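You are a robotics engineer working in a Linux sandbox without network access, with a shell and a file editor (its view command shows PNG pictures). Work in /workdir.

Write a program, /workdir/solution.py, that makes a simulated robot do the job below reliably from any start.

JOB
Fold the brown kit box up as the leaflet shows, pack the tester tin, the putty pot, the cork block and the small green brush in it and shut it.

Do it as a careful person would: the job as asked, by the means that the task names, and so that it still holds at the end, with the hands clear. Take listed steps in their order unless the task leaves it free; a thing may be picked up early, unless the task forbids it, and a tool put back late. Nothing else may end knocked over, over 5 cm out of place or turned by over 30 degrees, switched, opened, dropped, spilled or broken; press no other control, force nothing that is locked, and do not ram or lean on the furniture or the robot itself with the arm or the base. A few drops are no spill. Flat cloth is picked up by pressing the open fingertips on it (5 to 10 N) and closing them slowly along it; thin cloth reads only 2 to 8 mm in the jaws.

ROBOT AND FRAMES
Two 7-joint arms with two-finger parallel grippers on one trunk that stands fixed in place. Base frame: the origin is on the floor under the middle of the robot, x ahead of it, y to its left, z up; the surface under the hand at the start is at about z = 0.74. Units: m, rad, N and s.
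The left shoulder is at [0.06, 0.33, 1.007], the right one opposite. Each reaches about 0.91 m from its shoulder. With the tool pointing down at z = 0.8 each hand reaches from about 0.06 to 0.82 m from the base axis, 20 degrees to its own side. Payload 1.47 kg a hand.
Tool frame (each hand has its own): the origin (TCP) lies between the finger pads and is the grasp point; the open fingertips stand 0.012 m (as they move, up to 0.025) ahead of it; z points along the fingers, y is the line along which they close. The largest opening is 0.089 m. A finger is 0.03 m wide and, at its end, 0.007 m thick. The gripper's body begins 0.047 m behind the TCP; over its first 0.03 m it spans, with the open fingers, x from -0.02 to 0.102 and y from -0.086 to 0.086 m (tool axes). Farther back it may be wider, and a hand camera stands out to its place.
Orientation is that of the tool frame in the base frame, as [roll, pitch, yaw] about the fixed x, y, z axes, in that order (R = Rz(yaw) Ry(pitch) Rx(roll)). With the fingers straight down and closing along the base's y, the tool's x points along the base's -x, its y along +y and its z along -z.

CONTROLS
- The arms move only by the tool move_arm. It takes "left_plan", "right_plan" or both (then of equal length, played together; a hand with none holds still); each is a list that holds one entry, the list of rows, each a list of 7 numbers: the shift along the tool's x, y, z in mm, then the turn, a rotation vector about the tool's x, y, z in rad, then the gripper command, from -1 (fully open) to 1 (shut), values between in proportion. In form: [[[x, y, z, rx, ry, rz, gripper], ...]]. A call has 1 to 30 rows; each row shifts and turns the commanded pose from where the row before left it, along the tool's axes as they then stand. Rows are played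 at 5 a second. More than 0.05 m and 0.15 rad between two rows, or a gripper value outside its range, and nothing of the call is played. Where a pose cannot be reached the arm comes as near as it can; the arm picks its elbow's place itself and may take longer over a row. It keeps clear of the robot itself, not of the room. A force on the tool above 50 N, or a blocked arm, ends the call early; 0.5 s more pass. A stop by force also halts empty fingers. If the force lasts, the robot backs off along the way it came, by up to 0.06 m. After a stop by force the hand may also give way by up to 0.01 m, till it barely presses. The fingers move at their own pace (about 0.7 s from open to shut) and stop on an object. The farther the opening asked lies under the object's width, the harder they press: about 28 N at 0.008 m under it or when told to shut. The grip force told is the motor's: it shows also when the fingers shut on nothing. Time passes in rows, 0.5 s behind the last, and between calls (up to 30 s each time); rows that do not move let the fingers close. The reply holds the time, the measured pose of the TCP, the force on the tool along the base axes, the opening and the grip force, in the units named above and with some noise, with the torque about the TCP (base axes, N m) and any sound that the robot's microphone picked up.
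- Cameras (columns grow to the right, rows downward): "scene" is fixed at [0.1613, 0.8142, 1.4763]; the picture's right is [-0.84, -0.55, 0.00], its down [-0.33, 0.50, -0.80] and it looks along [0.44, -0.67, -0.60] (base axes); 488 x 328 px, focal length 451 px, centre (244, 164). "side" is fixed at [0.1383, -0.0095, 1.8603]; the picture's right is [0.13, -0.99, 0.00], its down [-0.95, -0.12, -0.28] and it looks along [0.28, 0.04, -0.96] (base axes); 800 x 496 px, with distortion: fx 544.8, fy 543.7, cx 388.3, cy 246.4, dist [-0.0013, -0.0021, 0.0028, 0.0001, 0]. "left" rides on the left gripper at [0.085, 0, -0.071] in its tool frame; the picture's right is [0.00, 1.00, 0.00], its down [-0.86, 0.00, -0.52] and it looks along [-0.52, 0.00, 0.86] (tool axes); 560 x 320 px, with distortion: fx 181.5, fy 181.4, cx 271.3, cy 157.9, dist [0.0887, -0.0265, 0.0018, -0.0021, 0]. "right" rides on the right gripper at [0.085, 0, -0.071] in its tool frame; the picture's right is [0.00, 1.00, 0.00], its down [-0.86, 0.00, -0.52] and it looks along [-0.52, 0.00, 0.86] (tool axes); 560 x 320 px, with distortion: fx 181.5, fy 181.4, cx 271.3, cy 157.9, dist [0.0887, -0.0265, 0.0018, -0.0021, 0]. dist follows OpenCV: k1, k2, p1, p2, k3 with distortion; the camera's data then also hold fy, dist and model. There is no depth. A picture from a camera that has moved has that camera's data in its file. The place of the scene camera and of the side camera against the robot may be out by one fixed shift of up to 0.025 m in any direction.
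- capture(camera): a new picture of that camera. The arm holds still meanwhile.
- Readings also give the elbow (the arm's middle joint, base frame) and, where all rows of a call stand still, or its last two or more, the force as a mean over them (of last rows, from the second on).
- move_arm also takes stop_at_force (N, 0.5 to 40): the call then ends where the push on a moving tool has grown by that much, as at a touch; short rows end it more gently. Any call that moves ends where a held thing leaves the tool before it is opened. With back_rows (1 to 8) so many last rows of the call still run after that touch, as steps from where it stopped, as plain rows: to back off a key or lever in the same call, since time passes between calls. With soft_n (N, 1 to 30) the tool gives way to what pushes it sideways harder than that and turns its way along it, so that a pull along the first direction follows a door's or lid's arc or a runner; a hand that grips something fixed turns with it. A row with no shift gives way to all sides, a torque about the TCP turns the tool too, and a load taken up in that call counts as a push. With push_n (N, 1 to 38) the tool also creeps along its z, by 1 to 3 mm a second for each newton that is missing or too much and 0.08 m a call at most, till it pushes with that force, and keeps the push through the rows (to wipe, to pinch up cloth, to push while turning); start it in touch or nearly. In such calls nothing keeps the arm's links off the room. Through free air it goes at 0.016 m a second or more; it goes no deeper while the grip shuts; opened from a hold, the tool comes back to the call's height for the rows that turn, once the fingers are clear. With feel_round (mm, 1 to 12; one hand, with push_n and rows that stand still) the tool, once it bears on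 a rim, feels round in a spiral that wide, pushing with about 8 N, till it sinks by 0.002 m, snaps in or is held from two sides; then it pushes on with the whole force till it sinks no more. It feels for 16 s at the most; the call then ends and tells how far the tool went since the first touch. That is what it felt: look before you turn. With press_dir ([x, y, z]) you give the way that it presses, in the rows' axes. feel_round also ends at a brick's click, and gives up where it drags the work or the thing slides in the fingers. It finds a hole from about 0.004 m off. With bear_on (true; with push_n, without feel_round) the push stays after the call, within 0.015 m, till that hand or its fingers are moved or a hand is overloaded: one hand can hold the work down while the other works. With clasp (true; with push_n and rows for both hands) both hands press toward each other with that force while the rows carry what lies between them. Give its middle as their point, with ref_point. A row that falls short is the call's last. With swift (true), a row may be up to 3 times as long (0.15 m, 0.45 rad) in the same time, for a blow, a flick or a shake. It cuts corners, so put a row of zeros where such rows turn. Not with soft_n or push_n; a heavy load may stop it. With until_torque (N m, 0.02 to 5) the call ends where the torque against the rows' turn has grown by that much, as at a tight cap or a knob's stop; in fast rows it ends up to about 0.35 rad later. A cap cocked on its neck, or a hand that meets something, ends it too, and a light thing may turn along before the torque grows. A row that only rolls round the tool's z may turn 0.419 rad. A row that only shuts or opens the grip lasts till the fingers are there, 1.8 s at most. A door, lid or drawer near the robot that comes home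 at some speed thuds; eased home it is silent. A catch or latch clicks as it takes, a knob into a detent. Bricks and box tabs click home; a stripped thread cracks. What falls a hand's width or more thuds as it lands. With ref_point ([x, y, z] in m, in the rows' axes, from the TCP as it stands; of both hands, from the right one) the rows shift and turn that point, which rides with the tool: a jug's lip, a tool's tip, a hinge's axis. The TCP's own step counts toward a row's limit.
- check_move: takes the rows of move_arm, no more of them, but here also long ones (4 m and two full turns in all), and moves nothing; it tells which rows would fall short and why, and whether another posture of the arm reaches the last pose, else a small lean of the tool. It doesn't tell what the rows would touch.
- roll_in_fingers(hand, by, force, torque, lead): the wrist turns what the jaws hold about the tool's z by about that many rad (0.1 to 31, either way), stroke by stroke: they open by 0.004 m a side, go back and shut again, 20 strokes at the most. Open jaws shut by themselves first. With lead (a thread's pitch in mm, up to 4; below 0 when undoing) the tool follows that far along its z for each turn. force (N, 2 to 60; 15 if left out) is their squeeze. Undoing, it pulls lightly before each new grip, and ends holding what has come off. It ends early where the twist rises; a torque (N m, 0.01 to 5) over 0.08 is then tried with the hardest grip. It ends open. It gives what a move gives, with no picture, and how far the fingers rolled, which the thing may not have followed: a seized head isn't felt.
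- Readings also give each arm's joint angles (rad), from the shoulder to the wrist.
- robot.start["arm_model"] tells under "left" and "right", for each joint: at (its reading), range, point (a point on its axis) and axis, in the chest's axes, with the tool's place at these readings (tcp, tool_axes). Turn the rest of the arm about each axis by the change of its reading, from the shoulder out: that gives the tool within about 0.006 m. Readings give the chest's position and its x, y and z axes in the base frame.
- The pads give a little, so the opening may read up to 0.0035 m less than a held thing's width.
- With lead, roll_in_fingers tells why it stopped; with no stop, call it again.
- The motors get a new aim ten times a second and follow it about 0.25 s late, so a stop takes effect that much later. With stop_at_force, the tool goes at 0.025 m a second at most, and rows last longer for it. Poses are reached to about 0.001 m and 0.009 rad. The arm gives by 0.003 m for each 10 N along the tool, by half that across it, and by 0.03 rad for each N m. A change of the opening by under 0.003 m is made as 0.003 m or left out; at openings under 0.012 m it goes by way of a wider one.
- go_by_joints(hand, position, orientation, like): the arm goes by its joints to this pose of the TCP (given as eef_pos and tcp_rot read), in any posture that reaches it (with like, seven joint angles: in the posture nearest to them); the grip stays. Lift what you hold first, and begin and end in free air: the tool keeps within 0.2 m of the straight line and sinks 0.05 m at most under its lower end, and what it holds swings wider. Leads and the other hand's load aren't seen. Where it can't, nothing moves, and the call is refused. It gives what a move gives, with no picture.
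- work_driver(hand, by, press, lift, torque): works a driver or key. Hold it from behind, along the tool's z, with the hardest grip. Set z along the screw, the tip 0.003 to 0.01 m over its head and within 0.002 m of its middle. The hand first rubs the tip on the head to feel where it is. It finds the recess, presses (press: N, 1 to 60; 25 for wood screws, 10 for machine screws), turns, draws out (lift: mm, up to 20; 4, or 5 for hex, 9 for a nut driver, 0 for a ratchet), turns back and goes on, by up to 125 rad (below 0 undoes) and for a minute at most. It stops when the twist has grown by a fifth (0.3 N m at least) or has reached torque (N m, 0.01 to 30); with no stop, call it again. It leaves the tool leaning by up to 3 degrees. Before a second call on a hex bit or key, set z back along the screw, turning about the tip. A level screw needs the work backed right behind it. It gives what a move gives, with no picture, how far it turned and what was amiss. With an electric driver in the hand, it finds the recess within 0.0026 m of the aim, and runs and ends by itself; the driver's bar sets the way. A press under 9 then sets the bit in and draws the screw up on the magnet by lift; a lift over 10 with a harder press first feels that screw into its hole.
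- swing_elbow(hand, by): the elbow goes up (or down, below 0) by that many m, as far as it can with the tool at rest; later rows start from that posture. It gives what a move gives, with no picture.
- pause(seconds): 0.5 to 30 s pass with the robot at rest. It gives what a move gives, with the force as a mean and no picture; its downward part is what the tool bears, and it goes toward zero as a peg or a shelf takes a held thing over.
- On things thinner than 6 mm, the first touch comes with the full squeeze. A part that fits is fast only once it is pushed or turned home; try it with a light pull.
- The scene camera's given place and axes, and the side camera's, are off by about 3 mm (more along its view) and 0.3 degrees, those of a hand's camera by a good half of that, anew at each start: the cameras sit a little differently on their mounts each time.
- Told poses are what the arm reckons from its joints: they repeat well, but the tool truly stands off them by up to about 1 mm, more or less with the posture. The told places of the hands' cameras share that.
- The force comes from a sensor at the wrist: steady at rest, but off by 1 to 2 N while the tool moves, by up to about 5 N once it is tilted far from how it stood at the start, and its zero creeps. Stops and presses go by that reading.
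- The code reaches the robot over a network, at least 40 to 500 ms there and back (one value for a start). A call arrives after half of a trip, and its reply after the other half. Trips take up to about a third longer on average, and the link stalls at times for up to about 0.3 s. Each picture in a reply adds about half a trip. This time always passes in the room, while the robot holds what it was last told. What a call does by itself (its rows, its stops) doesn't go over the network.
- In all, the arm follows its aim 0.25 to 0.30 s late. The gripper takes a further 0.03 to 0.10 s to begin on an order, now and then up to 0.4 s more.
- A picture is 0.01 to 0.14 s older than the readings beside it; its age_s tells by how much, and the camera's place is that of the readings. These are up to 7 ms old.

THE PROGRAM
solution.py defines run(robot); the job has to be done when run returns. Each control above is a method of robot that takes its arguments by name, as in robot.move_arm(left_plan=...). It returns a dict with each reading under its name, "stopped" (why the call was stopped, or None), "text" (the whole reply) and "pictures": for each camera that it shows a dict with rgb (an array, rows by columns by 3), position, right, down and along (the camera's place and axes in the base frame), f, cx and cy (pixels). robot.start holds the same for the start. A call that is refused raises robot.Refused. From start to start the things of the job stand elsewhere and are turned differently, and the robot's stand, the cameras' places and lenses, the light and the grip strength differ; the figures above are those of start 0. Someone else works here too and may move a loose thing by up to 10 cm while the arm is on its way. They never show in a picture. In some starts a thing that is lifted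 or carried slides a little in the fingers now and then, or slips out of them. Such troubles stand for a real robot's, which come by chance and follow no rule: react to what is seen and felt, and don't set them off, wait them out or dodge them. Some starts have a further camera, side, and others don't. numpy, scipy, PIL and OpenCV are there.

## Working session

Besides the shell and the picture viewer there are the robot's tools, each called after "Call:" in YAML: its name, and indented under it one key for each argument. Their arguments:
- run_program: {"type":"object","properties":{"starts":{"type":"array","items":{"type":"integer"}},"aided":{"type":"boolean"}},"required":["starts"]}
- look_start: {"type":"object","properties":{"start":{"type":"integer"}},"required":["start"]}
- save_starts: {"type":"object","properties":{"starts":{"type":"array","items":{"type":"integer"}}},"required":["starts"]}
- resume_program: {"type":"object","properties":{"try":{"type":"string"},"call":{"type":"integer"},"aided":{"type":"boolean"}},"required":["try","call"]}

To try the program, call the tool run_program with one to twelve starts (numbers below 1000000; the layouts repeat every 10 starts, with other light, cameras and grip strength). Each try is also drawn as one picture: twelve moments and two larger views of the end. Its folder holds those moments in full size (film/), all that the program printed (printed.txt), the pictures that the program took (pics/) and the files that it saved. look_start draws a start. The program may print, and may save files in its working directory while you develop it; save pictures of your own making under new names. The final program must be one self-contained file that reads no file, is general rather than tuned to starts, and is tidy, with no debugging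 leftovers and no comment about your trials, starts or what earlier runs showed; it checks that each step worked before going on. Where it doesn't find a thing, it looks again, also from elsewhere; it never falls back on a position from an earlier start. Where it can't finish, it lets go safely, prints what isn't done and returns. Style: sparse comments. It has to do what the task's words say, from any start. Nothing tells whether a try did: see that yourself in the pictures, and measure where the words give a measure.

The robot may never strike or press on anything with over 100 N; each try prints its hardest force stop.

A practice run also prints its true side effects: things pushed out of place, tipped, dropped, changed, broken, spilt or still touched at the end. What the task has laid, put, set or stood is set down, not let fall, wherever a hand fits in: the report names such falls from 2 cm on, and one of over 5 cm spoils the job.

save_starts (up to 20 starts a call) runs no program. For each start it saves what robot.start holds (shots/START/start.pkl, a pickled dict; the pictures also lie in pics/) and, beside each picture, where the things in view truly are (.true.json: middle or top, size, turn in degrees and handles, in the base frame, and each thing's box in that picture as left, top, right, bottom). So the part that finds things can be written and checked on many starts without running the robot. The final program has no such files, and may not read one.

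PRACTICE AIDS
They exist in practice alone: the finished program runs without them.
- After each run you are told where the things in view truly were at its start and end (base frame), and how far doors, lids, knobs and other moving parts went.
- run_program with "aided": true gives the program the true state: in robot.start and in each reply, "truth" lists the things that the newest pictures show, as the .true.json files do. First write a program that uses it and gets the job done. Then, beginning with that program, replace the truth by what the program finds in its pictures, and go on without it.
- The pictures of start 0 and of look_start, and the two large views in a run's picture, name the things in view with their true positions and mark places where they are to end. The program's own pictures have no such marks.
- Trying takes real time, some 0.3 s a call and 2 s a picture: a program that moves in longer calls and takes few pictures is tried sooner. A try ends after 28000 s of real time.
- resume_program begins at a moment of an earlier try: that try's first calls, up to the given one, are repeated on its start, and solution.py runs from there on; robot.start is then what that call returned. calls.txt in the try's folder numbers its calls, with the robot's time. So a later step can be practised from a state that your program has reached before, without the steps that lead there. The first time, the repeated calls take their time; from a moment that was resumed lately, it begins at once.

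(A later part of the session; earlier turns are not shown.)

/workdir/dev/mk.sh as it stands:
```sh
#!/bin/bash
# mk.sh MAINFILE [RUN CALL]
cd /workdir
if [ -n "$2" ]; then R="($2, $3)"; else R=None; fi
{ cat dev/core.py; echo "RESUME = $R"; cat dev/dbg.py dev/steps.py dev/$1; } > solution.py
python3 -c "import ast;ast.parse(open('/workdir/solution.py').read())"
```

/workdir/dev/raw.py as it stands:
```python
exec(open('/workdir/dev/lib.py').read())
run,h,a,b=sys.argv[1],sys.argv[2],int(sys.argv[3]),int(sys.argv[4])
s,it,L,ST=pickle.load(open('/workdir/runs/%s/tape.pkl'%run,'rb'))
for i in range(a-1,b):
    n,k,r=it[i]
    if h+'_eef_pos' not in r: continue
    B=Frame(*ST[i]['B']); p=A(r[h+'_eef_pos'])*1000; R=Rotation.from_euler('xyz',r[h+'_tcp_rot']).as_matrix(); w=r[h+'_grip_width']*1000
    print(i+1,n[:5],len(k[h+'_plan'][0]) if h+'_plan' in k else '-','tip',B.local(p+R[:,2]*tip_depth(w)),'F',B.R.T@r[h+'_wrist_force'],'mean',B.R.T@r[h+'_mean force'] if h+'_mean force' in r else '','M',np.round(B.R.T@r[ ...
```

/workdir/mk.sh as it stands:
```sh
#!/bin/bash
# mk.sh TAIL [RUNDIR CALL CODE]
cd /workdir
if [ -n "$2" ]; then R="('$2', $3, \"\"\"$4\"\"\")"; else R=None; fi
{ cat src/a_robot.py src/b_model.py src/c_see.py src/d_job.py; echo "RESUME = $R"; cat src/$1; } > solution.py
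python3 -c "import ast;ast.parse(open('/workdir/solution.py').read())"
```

Call:
resume_program:
  try: "049_start49"
  call: 16
  aided: true

```text
start 49: the program ran to its end; ended at 45 s after 1 calls; force stops 0; side effects: kit box is still touched; kit box right side is still touched; picture: runs/051_start49/film.png
truly, at the start (base frame, m): brown kit box middle [0.457, 0.085, 0.741], turned -105.0 degrees; tester tin middle [0.377, 0.361, 0.751], turned -52.0 degrees; brown kit box inside top [0.458, 0.085, 0.743], turned -105.0 degrees; putty pot middle [0.377, -0.151, 0.751], turned -13.0 degrees; cork block middle [0.489, 0.372, 0.75], turned 56.0 degrees; small green brush middle [0.513, -0.281, 0.748], turned 57.0 degrees; brown kit box left front ear middle [0.391, 0.238, 0.741], turned to -0.0 degrees (shut 90.0, open 0.0); brown kit box left side middle [0.49, 0.212, 0.741], turned to 0.0 degrees (shut 90.0, open 0.0); brown kit box left back ear middle [0.587, 0.186, 0.741], turned to 0.0 degrees (shut 90.0, open 0.0); brown kit box right side middle [0.423, -0.041, 0.741], turned to 0.0 degrees (shut 90.0, open 0.0); brown kit box right back ear middle [0.521, -0.067, 0.741], turned to 0.0 degrees (shut 90.0, open 0.0); brown kit box front wall middle [0.359, 0.111, 0.741], turned to -0.0 degrees (shut 90.0, open 0.0); brown kit box wall top middle [0.332, 0.118, 0.741], turned to -0.0 degrees (shut 90.0, open 0.0); brown kit box inner wall middle [0.305, 0.125, 0.741], turned to -0.0 degrees (shut 90.0, open 0.0); brown kit box right front ear middle [0.324, -0.015, 0.741], turned to -0.0 degrees (shut 90.0, open 0.0); brown kit box right lid wing middle [0.62, -0.082, 0.741], turned to 0.0 degrees (shut 90.0, open 0.0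)
truly, at the end (base frame, m): brown kit box middle [0.457, 0.086, 0.741], turned -105.0 degrees; tester tin middle [0.377, 0.361, 0.751], turned -52.0 degrees; brown kit box inside top [0.459, 0.085, 0.743], turned -105.0 degrees; putty pot middle [0.377, -0.151, 0.751], turned -13.0 degrees; cork block middle [0.489, 0.372, 0.75], turned 56.0 degrees; small green brush middle [0.513, -0.281, 0.748], turned 57.0 degrees; brown kit box right side middle [0.435, 0.002, 0.756], turned to 144.8 degrees (shut 90.0, open 0.0); brown kit box left side middle [0.49, 0.213, 0.742], turned to 0.1 degrees (shut 90.0, open 0.0); brown kit box right back ear middle [0.529, -0.028, 0.763], turned to -19.8 degrees (shut 90.0, open 0.0); brown kit box right front ear middle [0.336, 0.022, 0.764], turned to -19.8 degrees (shut 90.0, open 0.0); brown kit box front wall middle [0.359, 0.112, 0.742], turned to 0.1 degrees (shut 90.0, open 0.0); brown kit box back wall middle [0.555, 0.06, 0.742], turned to 0.0 degrees (shut 90.0, open 0.0); brown kit box wall top middle [0.332, 0.119, 0.742], turned to -0.0 degrees (shut 90.0, open 0.0); brown kit box left front ear middle [0.391, 0.239, 0.742], turned to 0.1 degrees (shut 90.0, open 0.0); brown kit box left back ear middle [0.588, 0.187, 0.742], turned to 0.0 degrees (shut 90.0, open 0.0); brown kit box inner wall middle [0.306, 0.126, 0.742], turned to -0.0 degrees (shut 90.0, open 0.0)
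truly, parts that move: brown kit box left front ear turns from 90 (shut) to 0 (open) degrees: -0 at the start, -0 to 0.1 on the way, 0.1 at the end; brown kit box left side turns from 90 (shut) to 0 (open) degrees: 0 at the start, 0 to 0.1 on the way, 0.1 at the end; brown kit box left back ear turns from 90 (shut) to 0 (open) degrees: 0 at the start, 0 to 0 on the way, 0 at the end; brown kit box right side turns from 90 (shut) to 0 (open) degrees: 0 at the start, 0 to 144.8 on the way, 144.8 at the end; brown kit box right back ear turns from 90 (shut) to 0 (open) degrees: 0 at the start, -19.8 to 0 on the way, -19.8 at the end; brown kit box front wall turns from 90 (shut) to 0 (open) degrees: -0 at the start, -0 to 0.1 on the way, 0.1 at the end; brown kit box wall top turns from 90 (shut) to 0 (open) degrees: -0 at the start, -0 to -0 on the way, -0 at the end; brown kit box inner wall turns from 90 (shut) to 0 (open) degrees: -0 at the start, -0 to -0 on the way, -0 at the end
```

```bash
cd /workdir && tail -5 runs/051_start49/log.txt | cut -c1-300
```

```text
    ~~~~^^^^^^^^^^^^^^^^^^^^^^^^^^^^^^^^^^^^^^
  File "<string>", line 7, in <module>
  File "<string>", line 6, in go
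KeyError: 'tilt'
```

```bash
cd /workdir && head -3 runs/051_start49/log.txt | cut -c1-300; grep -h ' bend .* R.* L\| bend L.* R' runs/048_start3[034]/log.txt runs/049_start4[125]/log.txt | cut -c1-140; grep -n '352' -r runs/047_start5/log.txt | cut -c1-200; grep -n -B4 -A6 '^#10[67] ' runs/047_start5/log.txt | cut -c1-200 | head -14
```

```text
#1 45 rows 0-16 g16.7 L[0.4,26.2,3.6] F[-0.4,1.2,11.8] R[0.1,-79.1,25.2] F[-2.8,-11.0,15.5] rbe=-18 rfe=-18 rs=144 box(1,-1,-0) 
Traceback (most recent call last):
  File "solution.py", line 1624, in run
#18 40 bend L[-0.2,26.1,3.9] F[-3.4,4.2,12.6] R[0.3,-79.5,24.9] F[-6.6,-9.7,17.8] rbe=-18 rfe=-18 rs=144 box(2,-2,0) 
#30 71 bend L[-0.4,78.6,25.0] F[-7.4,10.9,17.3] R[-0.7,-27.2,3.2] F[-2.7,-4.5,13.4] lbe=-18 lfe=-18 ls=144 
#114 252 bend L[179.1,22.6,5.6] F[-3.2,4.5,13.4] R[266.3,-13.5,33.5] F[3.3,-0.7,2.8] flap=108 box(2,-3,0) 
#125 277 bend L[195.5,21.7,4.0] F[-2.2,3.3,11.8] R[199.6,-77.2,14.4] F[0.1,-0.8,3.8] rw=158 box(-3,-2,0) 
#137 312 bend L[199.4,74.4,14.5] F[-1.0,0.3,3.7] R[195.8,-17.7,4.3] F[1.1,4.0,12.1] lw=160 
#16 36 bend L[0.4,77.4,24.9] F[-5.6,9.6,18.3] R[0.5,-26.7,4.1] F[-1.9,-3.4,12.0] lbe=-18 lfe=-18 ls=144 box(2,-1,1) 
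#28 67 bend L[-0.7,27.6,3.6] F[-3.0,5.7,15.8] R[-0.1,-79.3,25.6] F[-6.8,-8.8,16.6] rbe=-17 rfe=-17 rs=144 box(5,-2,1) 
#104 229 bend L[179.6,24.4,5.2] F[-3.3,4.8,14.1] R[267.6,-13.1,34.6] F[3.1,-0.5,2.0] flap=107 box(3,-2,0) 
#115 251 bend L[229.6,25.0,3.7] F[-1.3,3.4,10.4] R[234.1,-76.0,16.0] F[0.4,-0.3,3.5] rw=156 
#127 283 bend L[200.1,76.5,15.0] F[0.1,1.3,3.4] R[196.1,-19.4,5.0] F[-0.1,3.7,12.2] lw=158 rw=102 box(-2,-0,-0) 
#16 36 bend L[0.1,27.5,3.8] F[-3.6,3.4,14.1] R[0.2,-77.8,24.3] F[-3.2,-12.2,16.3] rbe=-19 rfe=-19 rs=145 box(3,1,-0) 
#28 67 bend L[0.3,80.7,26.1] F[-5.6,6.8,16.6] R[-0.5,-26.1,3.4] F[-1.4,-4.7,12.6] lbe=-16 lfe=-16 ls=143 box(1,2,-0) 
#118 256 bend L[177.6,22.4,5.4] F[-3.1,2.0,14.9] R[268.1,-12.5,34.1] F[3.0,0.1,2.9] flap=106 
#129 280 bend L[194.1,22.8,3.8] F[-4.2,2.7,13.9] R[200.2,-76.1,14.5] F[0.8,-0.6,3.3] rw=158 box(-2,1,-1) 
#142 312 bend L[198.0,73.2,13.7] F[0.7,2.6,2.3] R[194.7,-22.4,3.4] F[-2.5,-2.1,13.2] lw=162 
#20 57 bend L[1.0,25.7,4.1] F[0.3,1.7,11.7] R[0.2,-78.4,25.1] F[-5.9,-10.1,19.0] 
#43 104 bend L[1.5,68.7,29.5] F[-1.0,1.9,4.1] R[-0.1,-19.4,5.2] F[-2.0,-0.9,3.3] stopped in row 16 (right hand): the force on the tool passe
#54 121 bend L[0.4,138.0,42.0] F[-0.0,0.1,0.3] R[0.9,-25.8,3.6] F[-1.0,-9.5,36.4] 
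#55 124 bend L[-0.1,78.9,25.3] F[-7.3,11.3,17.5] R[1.0,-25.7,4.0] F[-0.2,-3.3,13.3] 
#133 283 bend L[179.4,21.7,5.7] F[-1.6,3.0,13.8] R[266.2,-12.8,36.0] F[3.1,-0.7,2.2] 
#144 306 bend L[195.9,22.0,4.5] F[-1.5,2.2,11.6] R[200.5,-76.3,15.6] F[0.5,-0.8,3.4] 
#156 336 bend L[199.4,75.1,14.6] F[-0.6,1.4,3.7] R[196.3,-19.1,5.4] F[-1.3,4.3,14.0] 
#17 39 bend L[0.0,76.1,25.1] F[-3.2,10.2,16.9] R[-0.0,-24.2,3.7] F[-1.3,-2.2,10.6] 
#29 68 bend L[0.0,25.3,3.7] F[0.6,1.7,12.1] R[0.4,-77.9,25.3] F[-6.2,-8.9,18.7] 
#119 238 bend L[179.7,21.6,5.4] F[-0.4,2.4,14.0] R[264.1,-12.3,34.7] F[2.9,-0.7,3.0] 
#130 262 bend L[196.2,21.9,3.8] F[-0.3,2.2,11.6] R[199.1,-76.6,14.8] F[0.7,-0.3,3.4] 
#142 291 bend L[201.0,74.7,14.7] F[1.5,0.5,3.5] R[194.1,-22.6,3.5] F[-2.7,-2.1,12.6] 
#17 40 bend L[0.1,76.7,24.6] F[-3.3,10.7,17.7] R[0.2,-25.4,3.2] F[-2.0,-1.9,11.2] 
#29 71 bend L[-0.9,25.7,3.3] F[-0.7,3.2,12.2] R[0.2,-79.3,25.2] F[-6.5,-7.3,16.0] 
#118 256 bend L[177.8,21.1,5.1] F[-2.5,2.8,12.0] R[265.9,-12.8,33.4] F[3.2,-0.8,1.8] 
#129 280 bend L[194.3,21.6,3.3] F[-0.5,3.1,9.7] R[199.4,-75.4,14.7] F[1.5,-0.6,2.4] 
#141 312 bend L[198.8,74.7,14.1] F[0.3,1.5,3.3] R[195.3,-22.6,3.3] F[-0.9,-1.6,9.8] 
81-#101 186 travel L[195.1,75.7,117.7] F[-0.0,0.2,0.3] R[199.6,-158.9,113.4] F[-0.5,-0.0,0.5] 
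82-  look [380. -83.  -2.] {'rw': 0}
83-#104 188 meet_rim L[194.8,22.6,3.3] F[-3.3,12.3,34.0] R[198.6,-149.3,0.0] F[-1.5,-7.6,5.3] 
84-#105 191 bend R[198.3,-138.6,25.7] F[1.2,-12.3,4.9] rw=40 
85:#106 195 bend R[199.1,-76.1,14.3] F[0.4,-0.8,3.8] rw=159 
86-#108 197 bend R[198.7,-120.2,55.6] F[-0.4,-0.1,0.5] rw=85 box(-45,-14,5) 
87-folding the right wing: the left hand fell short
88-#109 199 back_off L[194.4,12.9,4.5] F[-1.0,0.9,4.0] R[198.2,-118.9,56.9] F[-0.5,-0.1,0.6] box(-45,-14,5) 
89-#110 200 back_off L[194.0,14.2,112.2] F[-0.1,0.2,0.0] R[197.3,-118.4,115.0] F[-0.4,-0.1,0.6] box(-45,-14,5) 
90-#112 204 travel L[-10.4,274.0,232.3] F[0.4,0.2,0.3] R[3.9,-107.2,235.8] F[-0.6,-0.1,0.7] box(-45,-14,5) 
91-folding the right wing: the left hand fell short
```

```bash
cd /workdir && ./mk.sh z_dev.py 049_start49 16 "
H=J.H; h='right'; o='left'
kw = pickle.load(open('/workdir/runs/049_start49/tape.pkl','rb'))[1][16][1]
r = T.move_arm(right_plan=[kw['right_plan'][0][:13]]); H.read.update(r); H.reply=r; note('13',HANDS)
rows=A(kw['right_plan'][0][13:16])
for row in rows:
    for k in range(3):
        r = T.move_arm(right_plan=[[[*(row[:6]/3).tolist(),1.0]]]); H.read.update(r); H.reply=r; note('step',HANDS)
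for k in range(4):
    H.wait(1.5); note('wait',HANDS)
back=[[*(-row[:6]).tolist(),1.0] for row in A(kw['right_plan'][0][9:16])[::-1]]
r = T.move_arm(right_plan=[back+[[0,0,-20,0,0,0,1]]]); H.read.update(r); H.reply=r; note('back',HANDS)
H.wait(10); note('rest',HANDS)
"
```

```text
(no output)
```

Call:
resume_program:
  try: "049_start49"
  call: 16
  aided: true

```text
start 49: the program ran to its end; ended at 74 s after 16 calls; force stops 0; side effects: kit box is still touched; picture: runs/052_start49/film.png
truly, at the start (base frame, m): brown kit box middle [0.457, 0.085, 0.741], turned -105.0 degrees; tester tin middle [0.377, 0.361, 0.751], turned -52.0 degrees; brown kit box inside top [0.458, 0.085, 0.743], turned -105.0 degrees; putty pot middle [0.377, -0.151, 0.751], turned -13.0 degrees; cork block middle [0.489, 0.372, 0.75], turned 56.0 degrees; small green brush middle [0.513, -0.281, 0.748], turned 57.0 degrees; brown kit box left front ear middle [0.391, 0.238, 0.741], turned to -0.0 degrees (shut 90.0, open 0.0); brown kit box left side middle [0.49, 0.212, 0.741], turned to 0.0 degrees (shut 90.0, open 0.0); brown kit box left back ear middle [0.587, 0.186, 0.741], turned to 0.0 degrees (shut 90.0, open 0.0); brown kit box right side middle [0.423, -0.041, 0.741], turned to 0.0 degrees (shut 90.0, open 0.0); brown kit box right back ear middle [0.521, -0.067, 0.741], turned to 0.0 degrees (shut 90.0, open 0.0); brown kit box front wall middle [0.359, 0.111, 0.741], turned to -0.0 degrees (shut 90.0, open 0.0); brown kit box wall top middle [0.332, 0.118, 0.741], turned to -0.0 degrees (shut 90.0, open 0.0); brown kit box inner wall middle [0.305, 0.125, 0.741], turned to -0.0 degrees (shut 90.0, open 0.0); brown kit box right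 front ear middle [0.324, -0.015, 0.741], turned to -0.0 degrees (shut 90.0, open 0.0); brown kit box right lid wing middle [0.62, -0.082, 0.741], turned to 0.0 degrees (shut 90.0, open 0.0)
truly, at the end (base frame, m): brown kit box middle [0.457, 0.085, 0.741], turned -105.0 degrees; tester tin middle [0.377, 0.361, 0.751], turned -52.0 degrees; brown kit box inside top [0.458, 0.084, 0.743], turned -105.0 degrees; putty pot middle [0.377, -0.151, 0.751], turned -13.0 degrees; cork block middle [0.489, 0.372, 0.75], turned 56.0 degrees; small green brush middle [0.513, -0.281, 0.748], turned 57.0 degrees; brown kit box right side middle [0.429, -0.018, 0.766], turned to 90.7 degrees (shut 90.0, open 0.0); brown kit box left side middle [0.49, 0.211, 0.741], turned to 0.0 degrees (shut 90.0, open 0.0); brown kit box front wall middle [0.359, 0.111, 0.741], turned to 0.0 degrees (shut 90.0, open 0.0); brown kit box back wall middle [0.555, 0.059, 0.741], turned to 0.0 degrees (shut 90.0, open 0.0); brown kit box right front ear middle [0.33, -0.006, 0.766], turned to -27.3 degrees (shut 90.0, open 0.0); brown kit box right back ear middle [0.521, -0.055, 0.766], turned to -27.3 degrees (shut 90.0, open 0.0); brown kit box wall top middle [0.332, 0.118, 0.742], turned to -0.0 degrees (shut 90.0, open 0.0); brown kit box left front ear middle [0.391, 0.237, 0.742], turned to -0.0 degrees (shut 90.0, open 0.0); brown kit box left back ear middle [0.588, 0.185, 0.742], turned to 0.0 degrees (shut 90.0, open 0.0); brown kit box inner wall middle [0.305, 0.125, 0.742], turned to -0.0 degrees (shut 90.0, open 0.0)
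truly, parts that move: brown kit box left front ear turns from 90 (shut) to 0 (open) degrees: -0 at the start, -0 to -0 on the way, -0 at the end; brown kit box left side turns from 90 (shut) to 0 (open) degrees: 0 at the start, 0 to 0 on the way, 0 at the end; brown kit box left back ear turns from 90 (shut) to 0 (open) degrees: 0 at the start, 0 to 0 on the way, 0 at the end; brown kit box right side turns from 90 (shut) to 0 (open) degrees: 0 at the start, 0 to 152.9 on the way, 90.7 at the end; brown kit box right back ear turns from 90 (shut) to 0 (open) degrees: 0 at the start, -52.7 to 0 on the way, -27.3 at the end; brown kit box front wall turns from 90 (shut) to 0 (open) degrees: -0 at the start, -0 to -0 on the way, 0 at the end; brown kit box wall top turns from 90 (shut) to 0 (open) degrees: -0 at the start, -0 to -0 on the way, -0 at the end; brown kit box inner wall turns from 90 (shut) to 0 (open) degrees: -0 at the start, -0 to -0 on the way, -0 at the end
```

```bash
cd /workdir && cut -c1-150 runs/052_start49/log.txt; OMP_NUM_THREADS=1 python3 dev/raw.py 049_start42 left 17 19
```

```text
#1 44 13 L[0.3,25.9,3.1] F[-1.7,9.2,31.9] R[-0.1,-98.4,39.8] F[0.5,-3.3,0.4] rs=114 box(1,-2,-0) 
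#2 45 step L[0.4,25.8,3.1] F[-1.8,9.1,31.9] R[0.0,-94.9,38.1] F[0.8,-3.2,1.1] rs=119 box(1,-2,-0) 
#3 46 step L[0.4,25.8,3.1] F[-1.7,9.2,31.9] R[-0.1,-91.9,36.6] F[0.6,-3.0,1.6] rs=124 box(1,-2,-0) 
#4 47 step L[0.4,25.8,3.1] F[-1.6,9.2,31.5] R[0.1,-89.6,34.8] F[1.0,-3.1,0.9] rs=128 box(1,-2,-0) 
#5 48 step L[0.4,25.8,3.1] F[-1.5,9.1,31.5] R[-0.2,-86.8,32.6] F[1.1,-2.8,1.8] rs=132 box(1,-2,-0) 
#6 49 step L[0.4,25.8,3.1] F[-1.6,9.0,31.6] R[-0.2,-84.8,30.9] F[1.0,-4.1,3.0] rbe=-2 rfe=-2 rs=136 box(1,-2,-0) 
#7 50 step L[0.4,25.8,3.1] F[-1.6,9.1,31.7] R[-0.2,-83.0,28.8] F[0.3,-5.4,5.6] rbe=-7 rfe=-7 rs=139 box(1,-2,-0) 
#8 50 step L[0.4,25.7,3.1] F[-1.4,9.0,31.6] R[-0.3,-81.3,26.8] F[-0.0,-5.9,7.1] rbe=-15 rfe=-15 rs=142 box(1,-2,-0) 
#9 51 step L[0.4,25.7,3.1] F[-1.3,9.1,31.6] R[-0.1,-79.9,25.1] F[-1.0,-7.9,9.7] rbe=-22 rfe=-22 rs=145 box(1,-2,-0) 
#10 52 step L[0.4,25.7,3.1] F[-1.3,9.1,31.4] R[-0.0,-78.4,23.1] F[-1.6,-8.6,12.0] rbe=-31 rfe=-31 rs=148 box(1,-2,-0) 
#11 54 wait L[0.4,25.7,3.1] F[-1.4,9.0,31.6] R[-0.1,-77.4,21.4] F[-0.6,-6.5,9.1] rbe=-47 rfe=-47 rs=152 box(1,-2,-0) 
#12 56 wait L[0.4,25.7,3.1] F[-1.5,8.9,31.6] R[-0.1,-77.2,21.0] F[-0.0,-5.1,7.2] rbe=-50 rfe=-50 box(1,-2,-0) 
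#13 58 wait L[0.4,25.7,3.1] F[-1.5,8.9,31.6] R[-0.2,-77.1,20.4] F[0.1,-4.7,6.7] box(1,-2,-0) 
#14 61 wait L[0.4,25.6,3.1] F[-1.5,8.9,31.6] R[-0.2,-77.0,20.3] F[0.2,-4.5,6.4] rbe=-53 rfe=-53 box(1,-2,-0) 
#15 63 back L[0.4,25.5,3.1] F[-1.4,8.7,31.3] R[-0.7,-138.7,55.8] F[-0.1,-0.3,-0.1] rbe=-27 rfe=-27 rs=91 box(1,-2,-0) 
#16 74 rest L[0.3,25.2,3.2] F[-1.4,8.4,31.7] R[-0.8,-138.4,55.6] F[0.0,-0.2,-0.2] box(1,-2,-0) 
DONE
17 move_ 16 tip [ 0.  76.1 25.1] F [-3.2 10.2 16.9] mean  M [0.16, 0.13, -0.03] w0.0 g22 q [0.5, 0.3, 0.2, 2.2, -0.1, 0.6, 1.0] 
18 pause - tip [-0.1 73.2 20.4] F [-0.   3.2  7.1] mean [-0.6  4.3  8.5] M [0.02, 0.05, 0.0] w0.0 g22 q  
19 move_ 5 tip [ -0.7 128.8  62. ] F [ 0.2 -0.1  0.3] mean  M [0.02, 0.01, 0.02] w0.0 g22 q  
```

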